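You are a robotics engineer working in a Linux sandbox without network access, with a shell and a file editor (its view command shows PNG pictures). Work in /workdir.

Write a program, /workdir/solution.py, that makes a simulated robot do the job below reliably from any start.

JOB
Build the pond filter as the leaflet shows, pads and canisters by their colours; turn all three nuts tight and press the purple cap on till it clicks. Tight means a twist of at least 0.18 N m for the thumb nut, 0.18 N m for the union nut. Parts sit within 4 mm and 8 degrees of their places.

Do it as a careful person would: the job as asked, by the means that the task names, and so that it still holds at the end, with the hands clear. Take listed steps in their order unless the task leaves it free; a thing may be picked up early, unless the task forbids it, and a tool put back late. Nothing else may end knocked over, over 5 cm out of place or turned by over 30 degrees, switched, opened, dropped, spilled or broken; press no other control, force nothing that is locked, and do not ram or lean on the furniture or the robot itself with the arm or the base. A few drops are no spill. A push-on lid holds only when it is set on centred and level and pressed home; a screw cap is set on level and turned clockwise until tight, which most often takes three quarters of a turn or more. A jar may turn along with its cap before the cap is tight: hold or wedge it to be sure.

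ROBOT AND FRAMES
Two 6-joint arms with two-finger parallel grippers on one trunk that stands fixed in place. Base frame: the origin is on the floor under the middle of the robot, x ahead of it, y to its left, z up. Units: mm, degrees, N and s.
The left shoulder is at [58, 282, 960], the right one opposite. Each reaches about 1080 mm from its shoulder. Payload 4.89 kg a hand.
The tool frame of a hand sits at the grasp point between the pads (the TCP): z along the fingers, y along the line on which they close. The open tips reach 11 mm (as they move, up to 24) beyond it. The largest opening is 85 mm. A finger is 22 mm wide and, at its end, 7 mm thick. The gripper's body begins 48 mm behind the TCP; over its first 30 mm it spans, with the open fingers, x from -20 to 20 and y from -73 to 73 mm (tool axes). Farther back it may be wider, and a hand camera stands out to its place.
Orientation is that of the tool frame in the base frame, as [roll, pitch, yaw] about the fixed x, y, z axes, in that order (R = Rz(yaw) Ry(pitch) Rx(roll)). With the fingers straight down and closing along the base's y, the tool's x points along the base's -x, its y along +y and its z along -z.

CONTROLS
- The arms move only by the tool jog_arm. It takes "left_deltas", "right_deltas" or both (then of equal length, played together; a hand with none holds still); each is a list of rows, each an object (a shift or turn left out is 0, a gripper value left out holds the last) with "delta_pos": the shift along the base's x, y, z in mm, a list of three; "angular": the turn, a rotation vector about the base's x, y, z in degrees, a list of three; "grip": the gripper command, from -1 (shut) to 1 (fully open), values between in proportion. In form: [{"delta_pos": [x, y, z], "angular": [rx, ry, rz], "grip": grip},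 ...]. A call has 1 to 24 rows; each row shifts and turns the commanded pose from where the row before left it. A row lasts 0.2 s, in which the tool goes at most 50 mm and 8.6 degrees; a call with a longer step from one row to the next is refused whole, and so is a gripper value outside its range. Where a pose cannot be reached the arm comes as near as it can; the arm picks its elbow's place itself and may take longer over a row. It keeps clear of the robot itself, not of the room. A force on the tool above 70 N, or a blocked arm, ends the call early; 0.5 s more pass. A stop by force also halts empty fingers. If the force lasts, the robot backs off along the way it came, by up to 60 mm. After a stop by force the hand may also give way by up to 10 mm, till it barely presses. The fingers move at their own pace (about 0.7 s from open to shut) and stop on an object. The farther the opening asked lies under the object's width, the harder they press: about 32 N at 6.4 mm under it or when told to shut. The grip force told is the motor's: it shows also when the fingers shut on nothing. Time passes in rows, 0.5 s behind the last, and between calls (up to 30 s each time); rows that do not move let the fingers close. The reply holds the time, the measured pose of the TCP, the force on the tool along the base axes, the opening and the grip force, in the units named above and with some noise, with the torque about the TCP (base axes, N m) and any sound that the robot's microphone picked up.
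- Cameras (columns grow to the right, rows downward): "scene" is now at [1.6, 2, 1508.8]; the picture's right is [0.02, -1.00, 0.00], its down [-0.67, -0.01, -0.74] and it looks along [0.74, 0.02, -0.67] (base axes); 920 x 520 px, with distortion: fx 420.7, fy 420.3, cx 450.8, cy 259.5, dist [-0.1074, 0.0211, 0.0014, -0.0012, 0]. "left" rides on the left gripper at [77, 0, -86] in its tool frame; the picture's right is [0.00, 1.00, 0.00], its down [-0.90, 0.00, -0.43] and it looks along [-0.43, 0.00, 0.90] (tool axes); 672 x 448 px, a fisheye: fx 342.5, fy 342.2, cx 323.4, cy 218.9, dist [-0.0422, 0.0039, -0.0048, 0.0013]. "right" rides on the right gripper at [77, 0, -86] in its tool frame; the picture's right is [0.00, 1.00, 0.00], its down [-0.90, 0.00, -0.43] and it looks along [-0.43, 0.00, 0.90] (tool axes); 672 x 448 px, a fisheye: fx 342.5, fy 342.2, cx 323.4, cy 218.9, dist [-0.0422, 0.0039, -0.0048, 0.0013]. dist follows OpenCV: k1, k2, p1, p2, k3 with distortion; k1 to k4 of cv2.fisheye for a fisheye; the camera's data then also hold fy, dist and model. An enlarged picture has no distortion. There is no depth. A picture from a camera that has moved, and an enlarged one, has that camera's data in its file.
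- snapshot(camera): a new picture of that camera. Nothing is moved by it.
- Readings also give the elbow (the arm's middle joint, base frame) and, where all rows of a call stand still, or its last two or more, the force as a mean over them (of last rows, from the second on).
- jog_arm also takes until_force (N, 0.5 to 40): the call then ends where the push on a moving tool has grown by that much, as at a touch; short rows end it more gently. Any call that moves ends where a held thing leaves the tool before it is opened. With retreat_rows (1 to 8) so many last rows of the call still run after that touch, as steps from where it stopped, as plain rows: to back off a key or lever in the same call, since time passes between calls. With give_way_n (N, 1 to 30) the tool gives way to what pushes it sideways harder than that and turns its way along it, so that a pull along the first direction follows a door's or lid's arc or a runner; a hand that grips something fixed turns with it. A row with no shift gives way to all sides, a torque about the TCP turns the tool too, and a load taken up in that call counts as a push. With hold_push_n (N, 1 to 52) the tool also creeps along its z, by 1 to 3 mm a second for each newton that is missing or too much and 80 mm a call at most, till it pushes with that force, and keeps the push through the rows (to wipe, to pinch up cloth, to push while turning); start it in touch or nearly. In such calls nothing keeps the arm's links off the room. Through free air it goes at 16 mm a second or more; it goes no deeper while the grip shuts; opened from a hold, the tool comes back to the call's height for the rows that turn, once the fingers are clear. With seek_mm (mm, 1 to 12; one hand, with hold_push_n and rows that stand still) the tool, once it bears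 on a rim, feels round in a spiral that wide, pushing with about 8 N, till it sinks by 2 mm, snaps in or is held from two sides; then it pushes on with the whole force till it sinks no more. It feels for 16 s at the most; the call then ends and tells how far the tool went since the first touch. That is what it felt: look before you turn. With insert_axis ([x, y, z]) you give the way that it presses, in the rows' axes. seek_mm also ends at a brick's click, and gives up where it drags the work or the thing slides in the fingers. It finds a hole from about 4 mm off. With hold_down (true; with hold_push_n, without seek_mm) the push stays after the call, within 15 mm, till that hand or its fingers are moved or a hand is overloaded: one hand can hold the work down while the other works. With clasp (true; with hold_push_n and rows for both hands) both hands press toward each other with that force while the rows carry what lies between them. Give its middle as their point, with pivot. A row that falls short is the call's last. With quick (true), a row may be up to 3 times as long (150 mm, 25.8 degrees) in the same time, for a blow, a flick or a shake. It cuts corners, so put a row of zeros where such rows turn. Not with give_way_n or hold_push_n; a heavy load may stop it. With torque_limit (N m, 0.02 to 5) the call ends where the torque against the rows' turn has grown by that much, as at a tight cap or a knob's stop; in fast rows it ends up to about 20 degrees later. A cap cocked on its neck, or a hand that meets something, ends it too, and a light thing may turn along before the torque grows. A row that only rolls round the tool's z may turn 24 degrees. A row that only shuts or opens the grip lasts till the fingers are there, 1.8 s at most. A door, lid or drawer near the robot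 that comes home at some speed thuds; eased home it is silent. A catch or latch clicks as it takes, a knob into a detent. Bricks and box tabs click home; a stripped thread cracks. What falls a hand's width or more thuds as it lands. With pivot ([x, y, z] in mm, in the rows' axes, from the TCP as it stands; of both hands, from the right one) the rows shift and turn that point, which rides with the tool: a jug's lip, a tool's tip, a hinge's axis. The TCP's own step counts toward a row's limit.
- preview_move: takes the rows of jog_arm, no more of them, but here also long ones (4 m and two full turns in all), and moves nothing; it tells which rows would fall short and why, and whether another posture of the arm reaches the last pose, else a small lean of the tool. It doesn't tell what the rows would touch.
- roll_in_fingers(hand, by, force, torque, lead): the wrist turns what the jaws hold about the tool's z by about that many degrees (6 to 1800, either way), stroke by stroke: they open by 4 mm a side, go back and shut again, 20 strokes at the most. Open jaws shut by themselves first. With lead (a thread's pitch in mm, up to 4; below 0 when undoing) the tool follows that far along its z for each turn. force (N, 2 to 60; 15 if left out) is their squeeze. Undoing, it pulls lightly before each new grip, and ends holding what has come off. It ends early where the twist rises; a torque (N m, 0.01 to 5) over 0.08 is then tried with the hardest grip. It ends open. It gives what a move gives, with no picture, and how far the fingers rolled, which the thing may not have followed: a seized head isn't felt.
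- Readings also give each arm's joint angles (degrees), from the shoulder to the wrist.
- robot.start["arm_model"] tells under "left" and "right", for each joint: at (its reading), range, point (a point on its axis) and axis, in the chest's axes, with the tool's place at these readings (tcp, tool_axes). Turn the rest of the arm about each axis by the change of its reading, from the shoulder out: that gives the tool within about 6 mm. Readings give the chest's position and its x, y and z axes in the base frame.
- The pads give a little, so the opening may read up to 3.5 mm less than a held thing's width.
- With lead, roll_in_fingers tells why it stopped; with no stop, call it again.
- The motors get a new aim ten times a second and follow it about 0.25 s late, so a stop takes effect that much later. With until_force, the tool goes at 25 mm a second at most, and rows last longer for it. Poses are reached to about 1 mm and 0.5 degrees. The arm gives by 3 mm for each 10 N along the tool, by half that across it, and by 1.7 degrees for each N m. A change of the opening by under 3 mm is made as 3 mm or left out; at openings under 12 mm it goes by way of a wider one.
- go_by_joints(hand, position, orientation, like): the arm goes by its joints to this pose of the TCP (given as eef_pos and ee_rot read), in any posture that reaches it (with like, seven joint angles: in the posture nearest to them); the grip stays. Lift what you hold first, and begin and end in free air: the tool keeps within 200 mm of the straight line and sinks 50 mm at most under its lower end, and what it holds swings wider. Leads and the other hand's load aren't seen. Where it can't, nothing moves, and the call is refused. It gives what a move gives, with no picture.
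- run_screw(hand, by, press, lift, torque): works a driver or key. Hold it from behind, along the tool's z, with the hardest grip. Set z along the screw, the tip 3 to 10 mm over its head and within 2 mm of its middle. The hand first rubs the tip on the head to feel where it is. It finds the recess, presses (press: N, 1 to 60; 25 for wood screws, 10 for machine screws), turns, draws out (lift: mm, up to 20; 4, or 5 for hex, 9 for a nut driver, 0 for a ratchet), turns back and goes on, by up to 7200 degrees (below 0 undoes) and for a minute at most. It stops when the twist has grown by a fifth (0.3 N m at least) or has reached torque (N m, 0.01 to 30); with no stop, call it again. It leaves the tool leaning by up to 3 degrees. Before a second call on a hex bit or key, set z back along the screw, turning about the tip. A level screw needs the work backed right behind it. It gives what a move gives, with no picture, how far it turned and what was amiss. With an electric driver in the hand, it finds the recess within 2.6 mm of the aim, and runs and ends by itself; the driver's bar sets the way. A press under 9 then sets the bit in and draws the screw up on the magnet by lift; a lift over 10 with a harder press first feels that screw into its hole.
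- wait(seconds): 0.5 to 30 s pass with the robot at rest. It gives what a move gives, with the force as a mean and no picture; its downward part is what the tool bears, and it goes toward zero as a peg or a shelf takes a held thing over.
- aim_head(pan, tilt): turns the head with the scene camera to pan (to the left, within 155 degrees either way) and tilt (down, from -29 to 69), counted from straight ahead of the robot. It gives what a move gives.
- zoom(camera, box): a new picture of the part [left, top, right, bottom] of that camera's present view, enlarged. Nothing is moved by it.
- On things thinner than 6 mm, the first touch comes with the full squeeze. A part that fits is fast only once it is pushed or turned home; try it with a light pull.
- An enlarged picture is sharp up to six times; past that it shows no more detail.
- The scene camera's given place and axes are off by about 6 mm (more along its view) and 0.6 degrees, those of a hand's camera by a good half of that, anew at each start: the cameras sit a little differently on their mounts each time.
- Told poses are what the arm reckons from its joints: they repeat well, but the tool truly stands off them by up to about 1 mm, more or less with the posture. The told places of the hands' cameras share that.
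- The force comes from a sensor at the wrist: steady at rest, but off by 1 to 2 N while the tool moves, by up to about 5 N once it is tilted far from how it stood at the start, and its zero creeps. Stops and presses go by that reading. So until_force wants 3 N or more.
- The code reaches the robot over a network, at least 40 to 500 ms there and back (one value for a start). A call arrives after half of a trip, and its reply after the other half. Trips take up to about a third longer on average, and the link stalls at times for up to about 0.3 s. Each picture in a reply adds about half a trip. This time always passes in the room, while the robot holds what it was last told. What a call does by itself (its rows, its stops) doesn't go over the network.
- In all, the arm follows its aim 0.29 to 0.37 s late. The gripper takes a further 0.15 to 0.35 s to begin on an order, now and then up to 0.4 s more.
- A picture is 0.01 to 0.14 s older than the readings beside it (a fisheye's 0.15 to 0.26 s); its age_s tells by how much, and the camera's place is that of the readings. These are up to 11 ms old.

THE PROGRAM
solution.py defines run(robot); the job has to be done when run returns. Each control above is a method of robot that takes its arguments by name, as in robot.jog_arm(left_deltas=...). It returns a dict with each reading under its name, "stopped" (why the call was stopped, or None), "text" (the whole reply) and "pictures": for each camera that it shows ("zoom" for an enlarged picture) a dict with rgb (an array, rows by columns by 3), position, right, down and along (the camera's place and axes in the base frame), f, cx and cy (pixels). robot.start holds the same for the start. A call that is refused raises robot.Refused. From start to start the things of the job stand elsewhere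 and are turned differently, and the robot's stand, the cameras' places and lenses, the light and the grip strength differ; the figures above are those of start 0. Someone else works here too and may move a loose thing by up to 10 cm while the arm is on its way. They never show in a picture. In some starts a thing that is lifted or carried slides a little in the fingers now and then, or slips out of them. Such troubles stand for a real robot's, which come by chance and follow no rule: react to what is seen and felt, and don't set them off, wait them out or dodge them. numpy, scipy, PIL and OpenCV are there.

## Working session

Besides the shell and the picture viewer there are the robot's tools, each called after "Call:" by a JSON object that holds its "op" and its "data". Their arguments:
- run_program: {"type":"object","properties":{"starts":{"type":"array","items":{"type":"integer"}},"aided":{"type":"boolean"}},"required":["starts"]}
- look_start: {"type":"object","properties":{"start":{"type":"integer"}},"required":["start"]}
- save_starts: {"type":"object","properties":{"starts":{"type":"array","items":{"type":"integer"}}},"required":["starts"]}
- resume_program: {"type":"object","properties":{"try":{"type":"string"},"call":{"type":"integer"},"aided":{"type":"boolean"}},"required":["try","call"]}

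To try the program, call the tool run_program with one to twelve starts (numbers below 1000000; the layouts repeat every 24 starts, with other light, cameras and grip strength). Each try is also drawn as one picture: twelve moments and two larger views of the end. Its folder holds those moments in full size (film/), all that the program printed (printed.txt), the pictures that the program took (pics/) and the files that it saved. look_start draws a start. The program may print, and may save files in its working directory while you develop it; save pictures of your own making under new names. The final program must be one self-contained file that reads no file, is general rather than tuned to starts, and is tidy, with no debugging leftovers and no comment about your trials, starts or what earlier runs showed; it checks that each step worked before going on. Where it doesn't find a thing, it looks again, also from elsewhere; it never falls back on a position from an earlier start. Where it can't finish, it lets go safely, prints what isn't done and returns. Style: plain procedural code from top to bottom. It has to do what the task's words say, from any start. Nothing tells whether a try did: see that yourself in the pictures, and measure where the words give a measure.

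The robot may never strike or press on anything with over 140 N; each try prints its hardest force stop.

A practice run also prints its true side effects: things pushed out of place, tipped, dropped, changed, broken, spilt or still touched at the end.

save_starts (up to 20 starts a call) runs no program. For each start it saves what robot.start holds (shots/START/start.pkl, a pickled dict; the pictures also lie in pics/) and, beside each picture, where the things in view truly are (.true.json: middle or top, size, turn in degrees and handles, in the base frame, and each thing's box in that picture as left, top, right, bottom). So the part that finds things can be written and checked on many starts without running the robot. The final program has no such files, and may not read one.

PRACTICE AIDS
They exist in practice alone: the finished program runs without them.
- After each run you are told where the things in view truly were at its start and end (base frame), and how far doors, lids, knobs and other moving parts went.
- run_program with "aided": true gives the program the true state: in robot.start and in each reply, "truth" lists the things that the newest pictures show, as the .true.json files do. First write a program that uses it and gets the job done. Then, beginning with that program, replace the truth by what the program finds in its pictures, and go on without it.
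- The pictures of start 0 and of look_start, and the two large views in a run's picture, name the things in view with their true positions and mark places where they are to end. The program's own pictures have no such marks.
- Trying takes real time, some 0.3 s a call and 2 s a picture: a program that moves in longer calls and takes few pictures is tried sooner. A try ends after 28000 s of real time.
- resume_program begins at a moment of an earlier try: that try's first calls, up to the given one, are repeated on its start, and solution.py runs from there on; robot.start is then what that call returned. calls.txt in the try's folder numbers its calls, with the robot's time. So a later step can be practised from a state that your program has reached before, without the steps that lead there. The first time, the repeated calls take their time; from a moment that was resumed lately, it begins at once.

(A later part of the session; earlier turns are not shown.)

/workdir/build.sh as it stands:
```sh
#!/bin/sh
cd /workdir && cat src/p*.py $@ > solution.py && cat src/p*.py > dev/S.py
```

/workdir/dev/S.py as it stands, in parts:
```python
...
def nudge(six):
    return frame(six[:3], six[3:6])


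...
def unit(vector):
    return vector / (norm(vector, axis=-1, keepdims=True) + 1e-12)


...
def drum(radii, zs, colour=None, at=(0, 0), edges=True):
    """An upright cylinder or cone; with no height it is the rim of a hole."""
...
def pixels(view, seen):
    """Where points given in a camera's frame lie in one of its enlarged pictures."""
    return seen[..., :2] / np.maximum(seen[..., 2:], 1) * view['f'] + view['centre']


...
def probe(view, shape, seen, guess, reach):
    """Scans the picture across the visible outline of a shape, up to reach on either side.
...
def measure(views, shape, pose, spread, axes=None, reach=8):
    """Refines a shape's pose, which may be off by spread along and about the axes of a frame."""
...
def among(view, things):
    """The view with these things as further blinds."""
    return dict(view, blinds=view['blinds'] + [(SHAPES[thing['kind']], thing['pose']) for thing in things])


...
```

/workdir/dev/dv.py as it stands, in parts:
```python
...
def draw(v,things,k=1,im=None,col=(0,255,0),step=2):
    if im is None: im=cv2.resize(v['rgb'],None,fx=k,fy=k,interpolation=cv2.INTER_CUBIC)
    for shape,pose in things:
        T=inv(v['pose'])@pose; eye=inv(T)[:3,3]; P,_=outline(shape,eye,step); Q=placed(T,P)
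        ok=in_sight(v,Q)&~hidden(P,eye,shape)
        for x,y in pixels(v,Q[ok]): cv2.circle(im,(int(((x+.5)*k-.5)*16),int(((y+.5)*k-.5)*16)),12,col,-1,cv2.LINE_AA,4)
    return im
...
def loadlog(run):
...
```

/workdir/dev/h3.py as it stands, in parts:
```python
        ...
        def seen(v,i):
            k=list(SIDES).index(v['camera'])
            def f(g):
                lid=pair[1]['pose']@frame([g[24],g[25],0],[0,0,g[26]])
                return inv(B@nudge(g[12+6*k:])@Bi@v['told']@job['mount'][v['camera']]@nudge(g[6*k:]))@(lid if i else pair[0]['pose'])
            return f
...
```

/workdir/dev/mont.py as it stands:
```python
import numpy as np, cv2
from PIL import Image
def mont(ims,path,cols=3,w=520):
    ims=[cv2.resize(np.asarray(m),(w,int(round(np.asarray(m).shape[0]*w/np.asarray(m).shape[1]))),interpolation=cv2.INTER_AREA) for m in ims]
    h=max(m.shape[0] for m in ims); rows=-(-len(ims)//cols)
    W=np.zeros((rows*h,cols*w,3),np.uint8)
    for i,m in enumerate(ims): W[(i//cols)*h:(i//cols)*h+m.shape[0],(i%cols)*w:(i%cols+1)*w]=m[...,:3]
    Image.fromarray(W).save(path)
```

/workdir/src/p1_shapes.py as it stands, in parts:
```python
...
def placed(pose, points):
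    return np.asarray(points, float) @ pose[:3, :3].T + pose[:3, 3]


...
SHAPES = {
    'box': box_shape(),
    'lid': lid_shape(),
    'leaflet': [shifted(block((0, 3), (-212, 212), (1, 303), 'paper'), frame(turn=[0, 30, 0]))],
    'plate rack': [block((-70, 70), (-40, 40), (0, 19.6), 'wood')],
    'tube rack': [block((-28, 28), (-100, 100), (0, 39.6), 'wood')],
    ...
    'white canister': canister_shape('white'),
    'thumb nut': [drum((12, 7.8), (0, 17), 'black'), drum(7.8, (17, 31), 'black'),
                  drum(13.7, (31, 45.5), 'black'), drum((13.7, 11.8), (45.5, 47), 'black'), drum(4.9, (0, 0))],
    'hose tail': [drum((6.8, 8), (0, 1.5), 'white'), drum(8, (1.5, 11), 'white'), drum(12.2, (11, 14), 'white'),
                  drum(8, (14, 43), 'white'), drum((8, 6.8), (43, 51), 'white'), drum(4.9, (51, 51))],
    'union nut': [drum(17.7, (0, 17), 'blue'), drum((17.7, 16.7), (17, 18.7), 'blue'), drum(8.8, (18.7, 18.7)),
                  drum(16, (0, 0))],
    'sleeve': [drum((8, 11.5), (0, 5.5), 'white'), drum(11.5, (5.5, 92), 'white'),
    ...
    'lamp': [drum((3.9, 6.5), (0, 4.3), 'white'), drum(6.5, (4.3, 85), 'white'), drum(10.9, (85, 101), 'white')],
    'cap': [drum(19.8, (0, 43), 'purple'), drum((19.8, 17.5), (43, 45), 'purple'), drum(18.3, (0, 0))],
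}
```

```bash
cd /workdir; cat dev/log.py dev/dv.py dev/go.py resume.py sm.sh pr.sh dev/h5.py dev/h6.py dev/show.py dev/g6.py dev/tr.py; ls runs; ls runs/022_start5 | head -50
```

```text
import pickle, time, traceback
np.set_printoptions(precision=1, suppress=True, linewidth=200)
LOG = dict(views=[], depth=0, calls=0, fits=[], truth=[], trace=[])
KIND={'filter brush':'brush','slotted plate':'plate','coarse foam pad':'blue pad','medium foam pad':'green pad','fine foam pad':'red pad','zeolite canister':'white canister','carbon canister':'black canister','filter lid':'lid','quartz sleeve':'sleeve','ultraviolet lamp':'lamp','hose tail':'hose tail','thumb nut':'thumb nut','union nut':'union nut','lamp cap':'cap','filter tank':'box','plate holder':'plate rack','tube holder':'tube rack','filter leaflet':'leaflet'}
def six(T): return np.r_[T[:3,3],turn_between(np.eye(4),T)]
def wrap(name, show):
    f = globals()[name]
    def g(*a, **k):
        t = time.process_time(); r = f(*a, **k); show(r, time.process_time() - t, *a, **k); return r
    globals()[name] = g
def centre(kind,pose): c=corners_of(SHAPES[kind]); return placed(pose,(c.min(0)+c.max(0))/2)
def versus(kind,pose):
    c=centre(kind,pose); T=[t for t in LOG['truth'] if KIND.get(t['name'])==kind]
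    if not T: return ''
    t=min(T,key=lambda t:norm(t['centre']-c)); return 'TRUE%s y%d t%d'%(t['centre']-c,t['yaw'],t['tilt'])
def _call(r, t, job, control, **k):
    LOG['calls'] += 1
    if control=='zoom': LOG['truth']=r.get('truth',[])
    LOG['trace'].append((LOG['calls'],control,{a:b for a,b in k.items() if 'deltas' not in a},[a for a in k if 'deltas' in a],{a:b for a,b in r.items() if a not in('pictures','text','truth')}))
    if r.get('stopped') and 'as was asked' not in r['stopped'] and 'amount asked' not in r['stopped'] or 'out of reach' in r['text']: print('  !!', LOG['calls'], r['stopped'], [l for l in r['text'].split('\n') if 'reach' in l])
    if r.get('heard'): print('  ~', LOG['calls'], r['heard'])
wrap('call', _call)
def _look(r, t, job, cam, pts):
    r['n'] = len(LOG['views']); LOG['views'].append(dict(r, rgb=cv2.imencode('.jpg', r['rgb'][..., ::-1], [1, 97, cv2.IMWRITE_JPEG_SAMPLING_FACTOR, cv2.IMWRITE_JPEG_SAMPLING_FACTOR_444])[1], blinds=[], call=LOG['calls'], opening=opening_now(job, cam) if cam in SIDES else 0, things=[dict(x) for x in job['things']], table=job['table'], truth=LOG['truth']))
wrap('look', _look)
def _measure(r, t, views, shape, pose, spread, axes=None, reach=8):
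    if views[0]['camera'] != 'scene' and not LOG['depth']:
        kind = [k for k in SHAPES if SHAPES[k] is shape]; A = axes if axes is not None else frame(placed(pose, middle_of(shape)))
        LOG['fits'].append((views[0]['n'], kind, pose, r[0], spread, axes, reach, r[1]))
        print('   m', views[0]['n'], *kind, six(inv(A) @ r[0] @ inv(pose) @ A), '%.2f' % r[1], versus(kind[0],r[0]) if kind else '')
wrap('measure', _measure)
_survey = survey
def survey(views, table, things, kinds):
    LOG['depth'] += 1; n = len(things); t = time.process_time(); _survey(views, table, things, kinds); LOG['depth'] -= 1
    rest=list(kinds); [rest.remove(x['kind']) for x in things[n:]]
    print('  SURVEY', views[0]['camera'], views[0]['n'], len(things) - n, 'missing', rest, '%.0fs' % (time.process_time() - t), 'lying', [x['kind'] for x in things[n:] if x['pose'][2, 2] < .7])
wrap('plan', lambda r, t, job, part, *a: print('  plan', part['kind'], part['pose'][:3, 3].round(), r and ('%.1f' % r['cost'], r['way'], r['final'], r['goal'][:3, 3].round().tolist()), '%.1fs' % t))
wrap('calibrate', lambda r, t, job, *a: print('calibrated %.3f' % r, six(job['box']['pose']), *[six(inv(CAMERA_MOUNT) @ job['mount'][h]) for h in SIDES]))
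wrap('take', lambda r, t, job, part, move: print('  take', r, part['kind'], move['way'], opening_now(job, move['hand']), job['reading'][move['hand'] + '_grip_force'], 'call', LOG['calls']))
wrap('lower', lambda r, t, job, part, hand, goal, *a: print('  lower', r, (part['pose']-goal)[:3,3], job['reading'][hand + '_ft_force'], bool(job['reading']['stopped']), opening_now(job,hand), 'call', LOG['calls']))
wrap('inspect', lambda r, t, job, hand, part, seat: print('  inspect', r, part['kind'], centre(part['kind'],part['pose'])-centre(part['kind'],seat), '%.1f'%angle(part['pose'][:3,2],UP), versus(part['kind'],seat)))
wrap('put', lambda r, t, job, part, move, *a: r or print('  put False', opening_now(job, move['hand']), 'call', LOG['calls']))
wrap('pull_tight', lambda r, t, job, hand, path: print('  TWIST %.2f'%r, hand, len(path), 'lean %.0f'%angle(path[0][:3,2],-UP)))
def keep(job):
    pickle.dump({k: v for k, v in job.items() if k not in ('robot', 'reading', 'lens')} | dict(lens={c: dict(l, rgb=l['rgb'].shape) for c, l in job['lens'].items()}), open('job%d.pkl' % LOG['calls'], 'wb'))
def _install(r, t, job, step):
    print('== %s %s %s  call %d  t=%.0f' % (step['kind'], step['at'], r, LOG['calls'], job['reading']['time'])); job['done']=STEPS.index(step)+bool(r); keep(job)
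wrap('install', _install)
def _bearings(r,t,job,*a):
    for l in known(job,'leaflet'):
        cv2.imwrite('leaflet.jpg',look(job,'scene',placed(l['pose'],corners_of(SHAPES['leaflet'])))['rgb'][...,::-1]); print('  leaflet',versus('leaflet',l['pose']),'%.0f'%(heading(l['pose'])-90))
    print('== bearings',r,'call',LOG['calls']); job['done']=0; keep(job)
wrap('get_bearings',_bearings)
def restore(robot, blob, calls):
    import base64, zlib
    job = pickle.loads(zlib.decompress(base64.b85decode(blob))); LOG['calls'] = calls
    for l in job['lens'].values(): l['rgb'] = np.zeros(l['rgb'], np.uint8)
    job.update(robot=robot,heard=''); call(job, 'wait', seconds=.5)
    job['aim'] = {h: tool_now(job, h) for h in SIDES}
    return job
def guarded(f):
    def run(robot):
        try: f(robot)
        except Exception: print(traceback.format_exc())
        pickle.dump(LOG, open('log.pkl', 'wb')); print(' ' * 3000)
    return run
run = guarded(run)
import sys,pickle,time
sys.path.insert(0,'/workdir/dev')
from S import *
from mont import mont
np.set_printoptions(precision=2,suppress=True,linewidth=200)
STARTS=[0,1,2,3,4,5,6,7,9,10,15,16]
def draw(v,things,k=1,im=None,col=(0,255,0),step=2):
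    if im is None: im=cv2.resize(v['rgb'],None,fx=k,fy=k,interpolation=cv2.INTER_CUBIC)
    for shape,pose in things:
        T=inv(v['pose'])@pose; eye=inv(T)[:3,3]; P,_=outline(shape,eye,step); Q=placed(T,P)
        ok=in_sight(v,Q)&~hidden(P,eye,shape)
        for x,y in pixels(v,Q[ok]): cv2.circle(im,(int(((x+.5)*k-.5)*16),int(((y+.5)*k-.5)*16)),12,col,-1,cv2.LINE_AA,4)
    return im
def six(T): return np.r_[T[:3,3],turn_between(np.eye(4),T)]
KIND={'filter brush':'brush','slotted plate':'plate','coarse foam pad':'blue pad','medium foam pad':'green pad','fine foam pad':'red pad','zeolite canister':'white canister','carbon canister':'black canister','filter lid':'lid','quartz sleeve':'sleeve','ultraviolet lamp':'lamp','hose tail':'hose tail','thumb nut':'thumb nut'}
def true_pose(t): return frame([*t['centre'][:2],t['foot_top_z'][0]],[0,0,t['yaw']+90])
def load7(s):
    C=pickle.load(open('/workdir/dev/cal7.pkl','rb'))[s]; d=pickle.load(open(f'/workdir/runs/007_start{s}/pics.pkl','rb'))
    for v,c in zip(d['V'],C['cams']): v['raw']=v['pose']; v['pose']=c; v['tool']=v.get('told',np.eye(4)); v['opening']=85.
    return d['V'],d['truth'],C
def loadlog(run):
    import glob
    L=pickle.load(open(glob.glob(f'/workdir/runs/{run}*/log.pkl')[0],'rb'))
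    for v in L['views']:
        v['rgb']=cv2.imdecode(v['rgb'],1)[...,::-1].copy()
        v.setdefault('tool',v.get('told',np.eye(4)))
        if v['camera'] in SIDES: v['blinds']=[(gripper_shape(v['opening']+g),v['tool']@frame([1,0,1])) for g in(-1,3)]
    return L
@guarded
def run(robot):
    job = restore(robot,BLOB,CALLS)
    for s in STEPS[job['done']:job['done']+COUNT]:
        if not install(job, s): break
import sys,glob,base64,zlib,os
run,call,dev=sys.argv[1:4]; count=sys.argv[4] if len(sys.argv)>4 else 99
blob=base64.b85encode(zlib.compress(open(sorted(glob.glob(f'runs/{run}*/job{call}.pkl'),key=len)[0],'rb').read())).decode()
open('/tmp/blob.py','w').write(f'\nBLOB={blob!r}\nCALLS={call}\nCOUNT={count}\n')
os.system(f'./build.sh dev/log.py /tmp/blob.py {dev}')
#!/bin/sh
for d in /workdir/runs/$1*; do echo "#### $(basename $d) $(grep '^==' $d/printed.txt | tail -1)"; sed 's/  */ /g' $d/printed.txt | grep -v '^ m \|take True\|lower True\|inspect True\|^ plan.*(\|^==.*True\|^ *$\|SURVEY scene [0-9]* 3 missing \[\]\|SURVEY scene 12 22 missing \[\]\|^ leaflet' | cut -c1-${2:-130} | head -${3:-30}; done
#!/bin/sh
cat /workdir/runs/$1*/printed.txt | sed 's/  */ /g' | cut -c1-${2:-170}
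from dv import *
import glob,collections
D=collections.defaultdict(list)
for d in sum((glob.glob(f'/workdir/runs/{a}*/log.pkl') for a in sys.argv[1:]),[]):
    L=pickle.load(open(d,'rb')); seen=set()
    for n,kind,p0,p1,spread,axes,reach,share in L['fits']:
        if n in seen or not kind or n<12 or share<.3: continue
        seen.add(n); ph='hold' if axes is not None else 'loc' if spread[5]>3 else 'insp'
        A=axes if axes is not None else frame(placed(p0,middle_of(SHAPES[kind[0]])))
        D[kind[0].split()[-1] if 'nut' not in kind[0] else kind[0],ph].append(np.r_[six(inv(A)@p1@inv(p0)@A),share])
np.set_printoptions(precision=1)
for k in sorted(D):
    a=np.array(D[k])
    print(*k,len(a),'share %.2f min %.2f'%(a[:,6].mean(),a[:,6].min()),*( [a[:,:6].mean(0),a[:,:6].std(0)] if k[1]=='hold' else ['z %.1f'%a[:,2].mean()] if k[1]=='insp' else []))
from dv import *
import glob
ims=[]
for kind in sys.argv[2:]:
    L=loadlog(sys.argv[1]); seen=set(); k=0
    for n,kd,p0,p1,spread,axes,reach,share in L['fits']:
        if n in seen or kd!=[kind] or k>=3: continue
        seen.add(n); k+=1; v=L['views'][n]; v=dict(v,rgb=np.uint8(255*(v['rgb']/255)**(.55 if kind in('thumb nut','brush') else 1)))
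        q=pixels(v,placed(inv(v['pose'])@p1,corners_of(SHAPES[kind]))); c=(q.min(0)+q.max(0))/2; r=np.ptp(q,axis=0).max()*.55; s=235/r
        M=np.array([[s,0,235-s*c[0]],[0,s,235-s*c[1]]]); w=dict(v,rgb=cv2.warpAffine(v['rgb'],M,(470,470),flags=cv2.INTER_CUBIC),f=v['f']*s,centre=v['centre']*s+M[:,2])
        ims.append(draw(w,[(SHAPES[kind],p1)],1,step=2.5))
mont(ims,'/workdir/pics/a.png',3,470)
from dv import *
L=loadlog(sys.argv[1]); ims=[]
for n in map(int,sys.argv[3:]):
    v=L['views'][n]; F=[f for f in L['fits'] if f[0]==n and f[1]]; seen=set(); th=[]
    for f in F:
        if f[1][0] not in seen: th.append((SHAPES[f[1][0]],f[3])); seen.add(f[1][0])
    im=draw(v,th,1); cv2.putText(im,str(n),(5,25),0,.9,(255,255,0),2); ims.append(im)
c=int(sys.argv[2]); mont(ims,'/workdir/pics/a.png',c,min(ims[0].shape[1],1500//c))
from dv import *
import os
for s in [int(a) for a in sys.argv[1:]]:
    f=f'dev/things{s}.pkl'
    if not os.path.exists(f):
        V,tr,C=load7(s); th=[]; survey(V[:3],C['box'][2,3],th,KIT); pickle.dump(th,open(f,'wb'))
    th=pickle.load(open(f,'rb')); job=dict(things=th); job['box']=known(job,'box')[0]; job['table']=job['box']['pose'][2,3]; job['used']=np.array([t['pose'][:2,3] for t in th])
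    o=[];t0=time.time()
    for st in STEPS:
        seat=known(job,st['on'])[0]['pose']@frame(st['at']); r=''
        for _ in range(4):
            moves=[(plan(job,p,raised(seat,st['drop']),st['entry']),p) for p in known(job,st['kind']) if not p['seated']]
            if not moves: r+=' missing'; break
            m,p=min(moves,key=lambda pair: pair[0]['cost'] if pair[0] else np.inf)
            if not m: r+=' NONE %s %s'%([k for k in holds(job,p,p['pose'],PICK_GAP,LIFT)][:30],[k for k in holds(job,p,raised(seat,st['drop']),RELEASE_GAP,st['entry']+25)][:30]); p['pose']=seat; p['seated']=True; break
            r+=' %s%d/%d:%.0f'%(m['way'][0][0],m['way'][1],m['way'][2],m['cost']); p['pose']=m['goal']
            if m['final']: p['pose']=seat; p['seated']=True; break
        o.append(st['kind']+r)
    print(s,'%.0fs'%(time.time()-t0),' | '.join(o))
from dv import *
import glob
L=pickle.load(open(glob.glob(f'/workdir/runs/{sys.argv[1]}/log.pkl')[0],'rb'))
for n,c,k,hs,r in L['trace']:
    if int(sys.argv[2])<=n<=int(sys.argv[3]):
        h=hs[0].split('_')[0] if hs else None
        print(n,c,k if c!='zoom' else '',*([h,r['time'],r[h+'_eef_pos'],r[h+'_ft_force'],r[h+'_width'],r[h+'_grip_force'],(r['stopped'] or '')[:60],r.get('heard','')] if h else []))
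002_start0
003_start0
004_start0
005_start0
006_start0
007_start0
007_start1
007_start10
007_start15
007_start16
007_start2
007_start3
007_start4
007_start5
007_start6
007_start7
007_start9
008_start0
009_start0
010_start0
011_start0
012_start0
013_start0
014_start0
015_start0
016_start0
017_start0
018_start0
019_start0
020_start0
021_start1
021_start3
022_start1
022_start2
022_start4
022_start5
calls.txt
film
film.png
job109.pkl
job122.pkl
job135.pkl
job148.pkl
job162.pkl
job175.pkl
job188.pkl
job238.pkl
job275.pkl
job30.pkl
job43.pkl
job56.pkl
job69.pkl
job82.pkl
job96.pkl
leaflet.jpg
log.pkl
pics
printed.txt
solution.py
```

```bash
cd /workdir && export OPENBLAS_NUM_THREADS=1 && python -c "
import sys; sys.path.insert(0,'dev')
from dv import *
import glob
ims=[cv2.imread(f)[...,::-1].copy() for f in sorted(glob.glob('runs/02[12]*/leaflet.jpg'))]
print(len(ims))
mont(ims,'pics/b.png',2,760)
" && cd dev && python h6.py 022_start2 'thumb nut' 'union nut' cap
```

```text
6
```

View /workdir/pics/b.png

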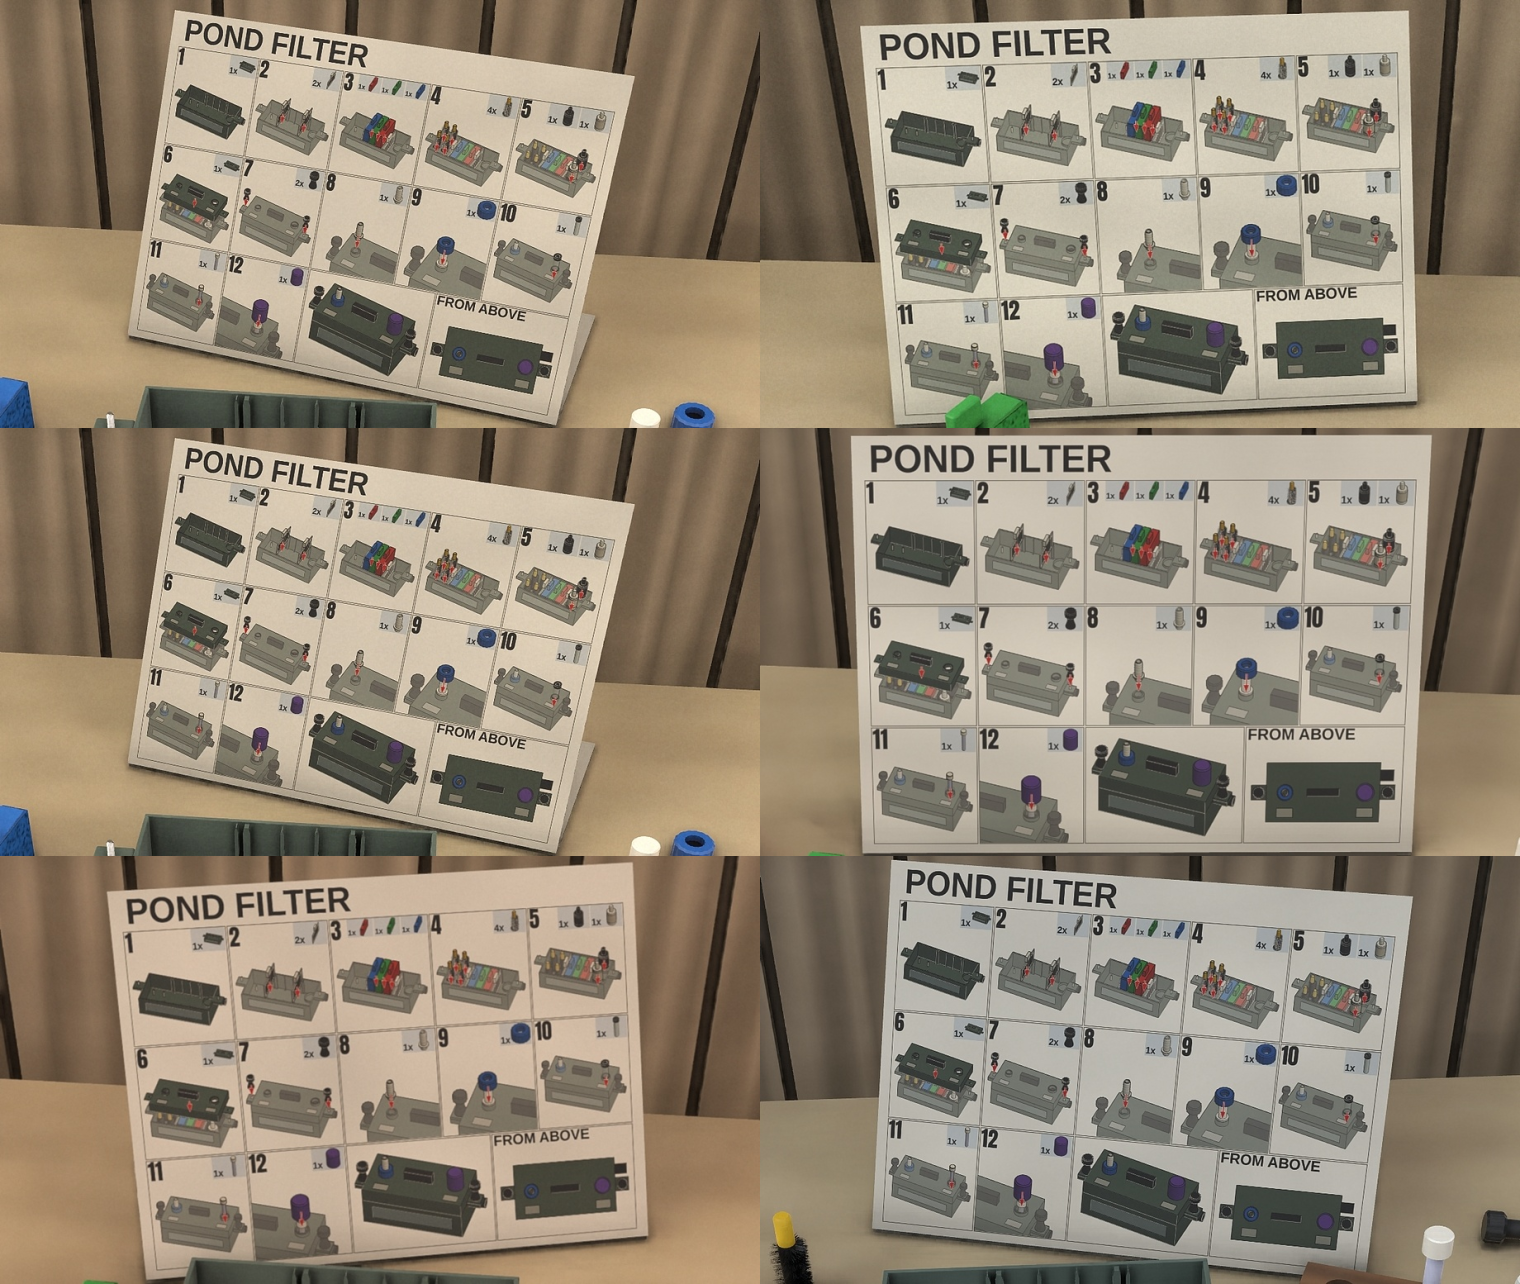

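View /workdir/pics/a.png

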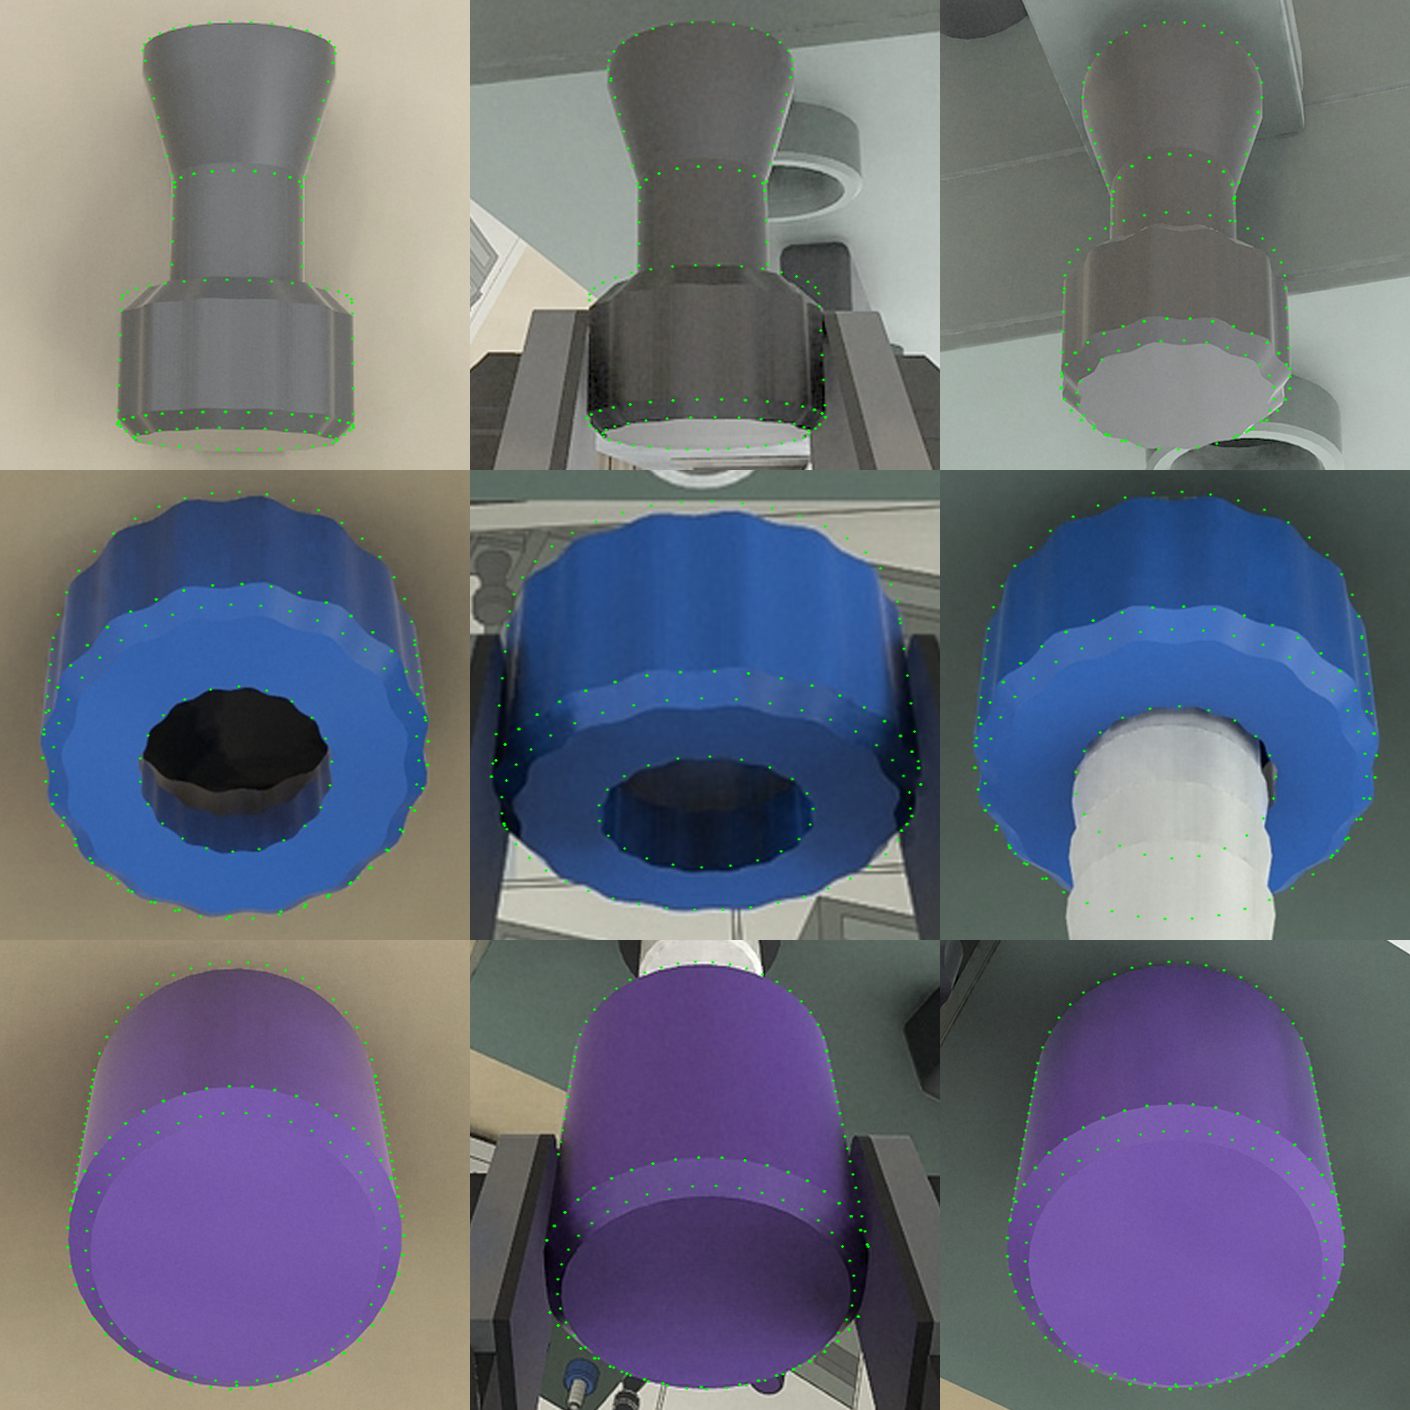

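```bash
cd /workdir/dev && export OPENBLAS_NUM_THREADS=1 && cat > h7.py <<'EOF'
from dv import *
import glob,S
def thumb(p): return [drum(p[0],(0,p[1]),'black'),drum((p[0],p[2]),(p[1],p[3]),'black'),drum(p[2],(p[3],p[4]),'black'),drum((p[5],p[6]),(p[4],p[7]),'black'),drum(p[6],(p[7],p[8]),'black'),drum((p[6],p[9]),(p[8],p[10]),'black'),drum(4.9,(0,0))]
def union(p): return [drum(p[0],(0,p[1]),'blue'),drum((p[0],p[2]),(p[1],p[3]),'blue'),drum(p[4],(p[3],p[3])),drum(16,(0,0))]
def cap(p): return [drum(p[0],(0,p[1]),'purple'),drum((p[0],p[2]),(p[1],p[3]),'purple'),drum(18.3,(0,0))]
M={'thumb nut':(thumb,[12,2,8,16,30.5,10.8,13.7,33.5,45,11.8,47]),'union nut':(union,[17.6,16,16.2,18,8.7]),'cap':(cap,[20,41,17,44])}
kind=sys.argv[1]; f,p=M[kind]; p=np.array(p,float)
D=[]
for d in glob.glob('/workdir/runs/022*')+glob.glob('/workdir/runs/021_start3'):
    L=loadlog(d.split('/')[-1]); seen=set()
    for n,kd,p0,p1,spread,axes,reach,share in L['fits']:
        if n in seen or kd!=[kind] or share<.4: continue
        seen.add(n); v=L['views'][n]
        oth=[t for t in v['things'] if norm(t['pose'][:3,3]-p0[:3,3])>8 or t['kind']!=kind]
        D.append((among(v,oth),p1,np.array(spread,float)))
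print(len(D))
def score(p):
    sh=f(p); out=[]
    for i,(v,T,sp) in enumerate(D):
        T2,s=measure([v],sh,T,np.minimum(sp,1.5),reach=2.5)
        r=probe(v,sh,lambda g:inv(v['pose'])@T2@nudge(g),np.zeros(6),2)
        pl,cl,sl,no=r
        out.append((np.minimum(cl/.08,1)*np.exp(-.5*(pl/no[:,None]*1.5)**2)).max(1).mean())
    return np.mean(out)
best=score(p); print(best)
for st in (.5,.25):
    for i in range(len(p)):
        for sg in (1,-1):
            imp=False
            while True:
                q=p.copy(); q[i]+=sg*st; s=score(q)
                if s>best+.001: best,p,imp=s,q,True
                else: break
            if imp: break
    print(kind,p,best,flush=True)
EOF
(python h7.py 'thumb nut' > /tmp/a.txt &  (python h7.py 'union nut'; python h7.py cap) > /tmp/b.txt; wait); cat /tmp/a.txt /tmp/b.txt; grep -h -A12 '"thumb nut"' /workdir/shots/0/pics/*scene.true.json | head -30
```

```text
44
0.5204116940427658
thumb nut [12.   0.   8.  16.  30.  10.8 13.7 33.  45.  11.8 47. ] 0.5897439583317918
thumb nut [12.    0.25  7.75 16.   30.   10.8  13.7  33.   45.   11.8  47.  ] 0.5936598858895505
24
0.6175420432238773
union nut [17.6 16.  15.7 18.   8.7] 0.6460416382478937
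union nut [17.85 16.   15.7  17.75  8.7 ] 0.6685622991608012
16
0.74550428548541
cap [20.  40.5 17.  44. ] 0.7575143818724523
cap [20.   40.75 17.25 44.  ] 0.7668266648150236
{"time_s": 0.0, "things": [{"name": "filter brush", "centre": [690.0, 200.0, 781.0], "size": [33.0, 31.0, 82.0], "yaw": 145.0, "tilt": 0, "foot_top_z": [740.0, 822.0], "box": [373, 282, 386, 313]}, {"name": "filter brush", "centre": [724.0, 411.0, 781.0], "size": [33.0, 31.0, 82.0], "yaw": -7.0, "tilt": 0, "foot_top_z": [740.0, 822.0], "box": [289, 271, 306, 300]}, {"name": "filter brush", "centre": [667.0, 332.0, 781.0], "size": [33.0, 31.0, 82.0], "yaw": -127.0, "tilt": 0, "foot_top_z": [740.0, 822.0], "box": [314, 288, 331, 318]}, {"name": "filter brush", "centre": [723.0, 510.0, 781.0], "size": [33.0, 31.0, 82.0], "yaw": 141.0, "tilt": 0, "foot_top_z": [740.0, 822.0], "box": [250, 271, 269, 300]}, {"name": "slotted plate", "centre": [992.0, 363.0, 787.0], "size": [10.0, 118.0, 82.0], "yaw": -116.0, "tilt": 3, "foot_top_z": [746.0, 828.0], "box": [324, 203, 352, 237]}, {"name": "slotted plate", "centre": [970.0, 320.0, 787.0], "size": [10.0, 118.0, 82.0], "yaw": -116.0, "tilt": 3, "foot_top_z": [746.0, 828.0], "box": [337, 207, 365, 242]}, {"name": "coarse foam pad", "centre": [747.0, 240.0, 781.0], "size": [24.0, 117.0, 82.0], "yaw": 6.0, "tilt": 0, "foot_top_z": [740.0, 822.0], "box": [341, 265, 391, 295]}, {"name": "medium foam pad", "centre": [867.0, 191.0, 781.0], "size": [24.0, 117.0, 82.0], "yaw": -93.0, "tilt": 0, "foot_top_z": [740.0, 822.0], "box": [382, 230, 401, 274]}, {"name": "fine foam pad", "centre": [803.0, 292.0, 781.0], "size": [24.0, 117.0, 82.0], "yaw": 0.0, "tilt": 0, "foot_top_z": [740.0, 822.0], "box": [326, 251, 374, 278]}, {"name": "zeolite canister", "centre": [697.0, -240.0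, 781.0], "size": [38.0, 38.0, 82.0], "yaw": 154.0, "tilt": 0, "foot_top_z": [740.0, 822.0], "box": [553, 283, 573, 314]}, {"name": "carbon canister", "centre": [718.0, -406.0, 781.0], "size": [38.0, 38.0, 82.0], "yaw": 136.0, "tilt": 0, "foot_top_z": [740.0, 822.0], "box": [618, 277, 640, 308]}, {"name": "filter lid", "centre": [715.0, 0.0, 769.0], "size": [314.0, 128.0, 58.0], "yaw": -90.0, "tilt": 0, "foot_top_z": [740.0, 798.0], "box": [398, 274, 527, 322]}, {"name": "quartz sleeve", "centre": [785.0, -217.0, 792.0], "size": [31.0, 31.0, 104.0], "yaw": -72.0, "tilt": 0, "foot_top_z": [740.0, 844.0], "box": [542, 248, 559, 285]}, {"name": "ultraviolet lamp", "centre": [945.0, -314.0, 796.0], "size": [22.0, 22.0, 101.0], "yaw": -71.0, "tilt": 0, "foot_top_z": [746.0, 847.0], "box": [572, 214, 583, 235]}, {"name": "hose tail", "centre": [967.0, -379.0, 794.0], "size": [24.0, 24.0, 51.0], "yaw": -71.0, "tilt": 0, "foot_top_z": [769.0, 820.0]}, {"name": "thumb nut", "centre": [713.0, -344.0, 753.0], "size": [28.0, 28.0, 47.0], "yaw": 177.0, "tilt": 87, "foot_top_z": [738.0, 769.0], "box": [595, 290, 609, 311]}]}
```

```bash
cd /workdir && python - <<'EOF'
import re
p='src/p1_shapes.py'; s=open(p).read()
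s=s.replace("""    'thumb nut': [drum((12, 7.8), (0, 17), 'black'), drum(7.8, (17, 31), 'black'),
                  drum(13.7, (31, 45.5), 'black'), drum((13.7, 11.8), (45.5, 47), 'black'), drum(4.9, (0, 0))],""",
"""    'thumb nut': [drum((12, 7.8), (0, 16), 'black'), drum(7.8, (16, 30), 'black'), drum(4.9, (0, 0)),
                  drum((10.8, 13.7), (30, 33), 'black'), drum(13.7, (33, 45), 'black'),
                  drum((13.7, 11.8), (45, 47), 'black')],""")
s=s.replace("""    'union nut': [drum(17.7, (0, 17), 'blue'), drum((17.7, 16.7), (17, 18.7), 'blue'), drum(8.8, (18.7, 18.7)),
                  drum(16, (0, 0))],""","""    'union nut': [drum(17.7, (0, 16), 'blue'), drum((17.7, 15.7), (16, 18), 'blue'), drum(8.7, (18, 18)),
                  drum(16, (0, 0))],""")
s=s.replace("drum(19.8, (0, 43), 'purple'), drum((19.8, 17.5), (43, 45), 'purple')","drum(20, (0, 41), 'purple'), drum((20, 17), (41, 44), 'purple')")
open(p,'w').write(s)
EOF
./build.sh dev/log.py; cd dev; export OPENBLAS_NUM_THREADS=1; python - <<'EOF'
from dv import *
L=loadlog('022_start2'); J=pickle.load(open('/workdir/runs/022_start2/job30.pkl','rb'))
ims=[]
for v in L['views']:
    if v['camera']=='right' and (v['n']<12 or 1):
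        q=pixels(v,placed(inv(v['pose'])@J['box']['pose'],[[38,-140,40]]))[0]
        e=placed(inv(J['box']['pose']),v['pose'][:3,3])
        if (q>60).all() and (q<610).all() and e[1]<-130: print(v['n'],q,e); ims.append(draw(v,[(SHAPES['box'],J['box']['pose'])],1,step=4))
mont(ims[:6],'/workdir/pics/a.png',3,500)
EOF
```

```text
44 [254.77  68.09] [ -44.12 -144.41  243.74]
45 [ 78.54 187.6 ] [ -45.52 -144.7   215.94]
54 [122.72 134.21] [ -29.04 -260.64  201.42]
55 [219.71 378.92] [ -61.61 -181.63  272.21]
70 [244.1  83.9] [ -82.68 -143.28  313.03]
76 [241.71  88.95] [ -77.66 -140.73  281.8 ]
```

View /workdir/pics/a.png

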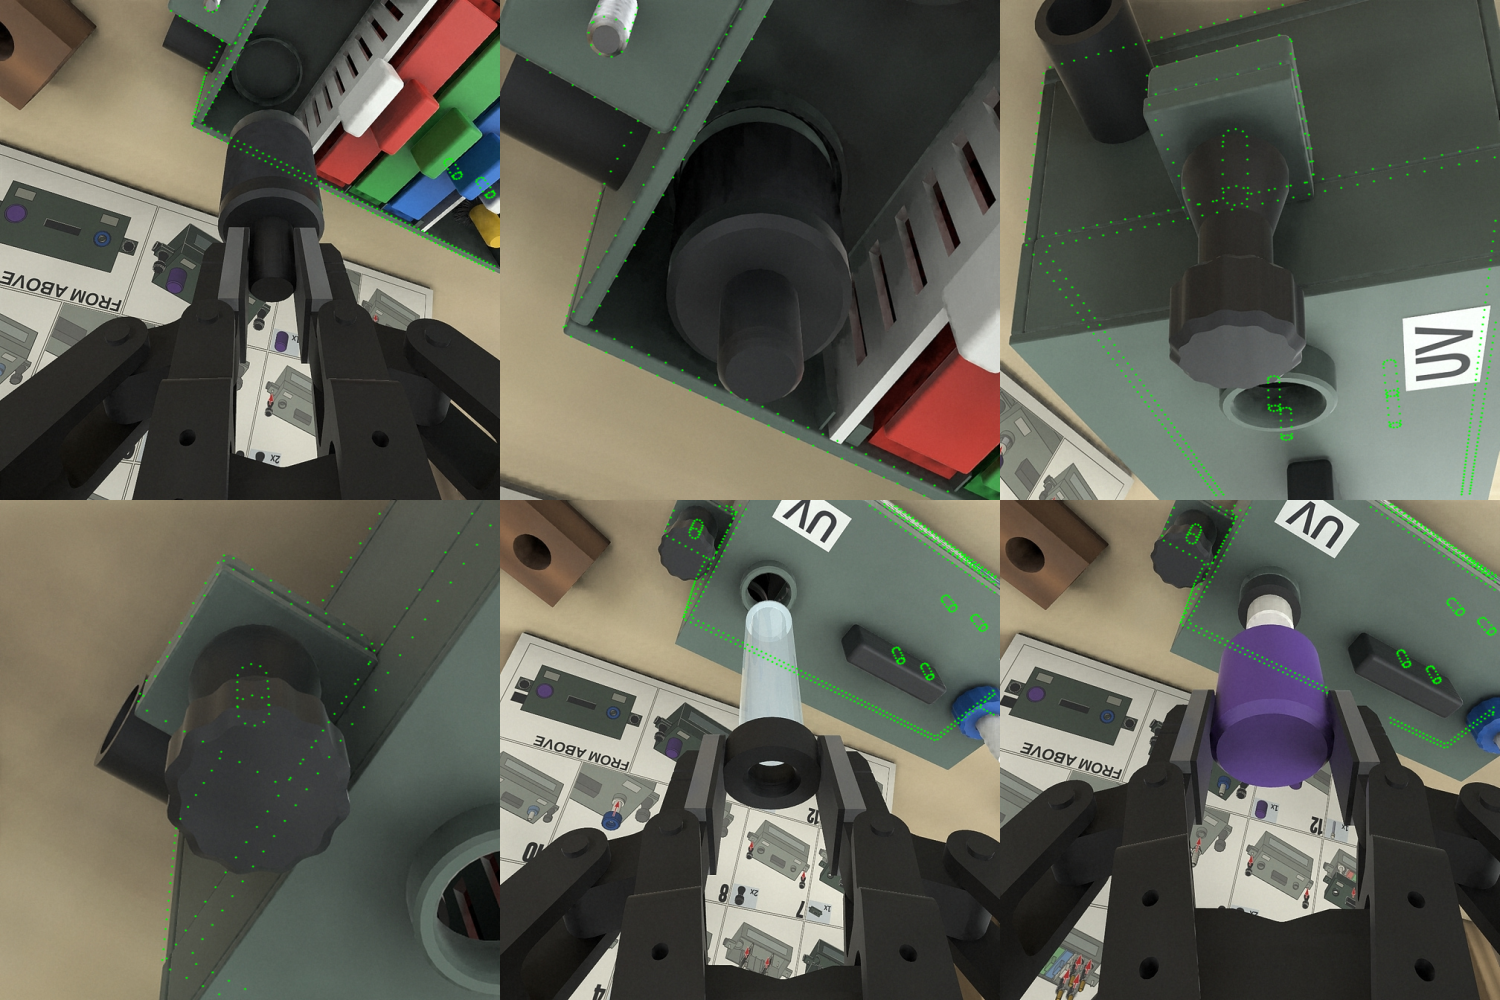

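```bash
cd /workdir/dev; export OPENBLAS_NUM_THREADS=1; python - <<'EOF'
from dv import *
L=loadlog('022_start2'); J=pickle.load(open('/workdir/runs/022_start2/job30.pkl','rb'))
B=J['box']['pose']
def ray(n,x,y):
    v=L['views'][n]; T=inv(B)@v['pose']; d=T[:3,:3]@np.r_[(np.array([x,y])*1.344-v['centre'])/v['f'],1]; return T[:3,3],unit(d)
def tri(*R):
    A=sum(np.eye(3)-np.outer(d,d) for o,d in R); b=sum((np.eye(3)-np.outer(d,d))@o for o,d in R); return np.linalg.solve(A,b)
print(tri(ray(54,75,8),ray(70,120,228)))
for a in [(54,118,142),(54,85,118),(45,120,190),(44,214,70)]:
    o,d=ray(*a); print(o+d*(-124-o[1])/d[1])
EOF
cd ..; ./pr.sh 022_start5 | grep -n "thumb nut" | head -20
```

```text
[  29.27 -174.13  154.28]
[  37.48 -124.     37.56]
[  48.39 -124.     25.26]
[  42.78 -124.     37.91]
[  41.55 -124.     38.71]
5: SURVEY scene 12 22 missing [] 14s lying ['thumb nut', 'thumb nut']
147: plan thumb nut [ 791. -428. 752.] ('16.6', ('right', 0, -50), True, [890.0, -141.0, 817.0]) 0.4s
148: plan thumb nut [1045. -415. 752.] None 3.4s
149: m 52 thumb nut [ 0.2 -0. -0.1 -0. -0. -0. ] 0.69 TRUE[ 0.5 -0.7 -0.2] y135 t87
150: m 52 thumb nut [-0.4 0.6 -0. -0. -0. 0.5] 0.33 TRUE[ 0.9 -1.2 -0.2] y135 t87
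151: take True thumb nut ('right', 0, -50) 28.1 41.9 call 194
152: m 53 thumb nut [ 0. -0.1 -0.1 -0.2 -1.2 0.2] 0.79 TRUE[-1. -0. 0.3] y-166 t1
153: m 53 thumb nut [-1.9 -0. 2.4 -0.1 7.8 0.1] 0.75 TRUE[-0.7 0. 0.4] y-166 t1
155: m 54 thumb nut [ 0. -0. -0.2 0.2 -0.4 0. ] 0.73 TRUE[-0.2 0.2 -0.2] y-165 t0
156: m 54 thumb nut [-0.2 -0. 0.2 0.3 -0.5 0. ] 0.73 TRUE[-0.2 0.2 -0.2] y-165 t0
157: inspect True thumb nut [ 0.1 0. -0.2] 0.4 TRUE[-0.1 0.3 -0.4] y-165 t0
159: m 55 thumb nut [ 0.3 0.2 -0.1 0.3 -0.2 0. ] 0.60 TRUE[-0.4 0.1 -0.4] y177 t0
160: m 55 thumb nut [ 0.7 0.3 -1.3 -0.2 -0.5 0.2] 0.62 TRUE[-1.1 -0.1 0.8] y177 t0
161: inspect True thumb nut [ 0.3 0.2 -0.1] 0.3 TRUE[-0.1 0.3 -0.4] y177 t0
162:== thumb nut (0, -141, 71) True call 238 t=622
163: plan thumb nut [1045. -415. 752.] None 3.1s
164: SURVEY scene 56 9 missing [] 5s lying ['thumb nut']
165: plan thumb nut [1044. -415. 752.] None 2.9s
166: SURVEY scene 59 9 missing [] 7s lying ['thumb nut']
167: plan thumb nut [1044. -415. 752.] None 3.1s
```

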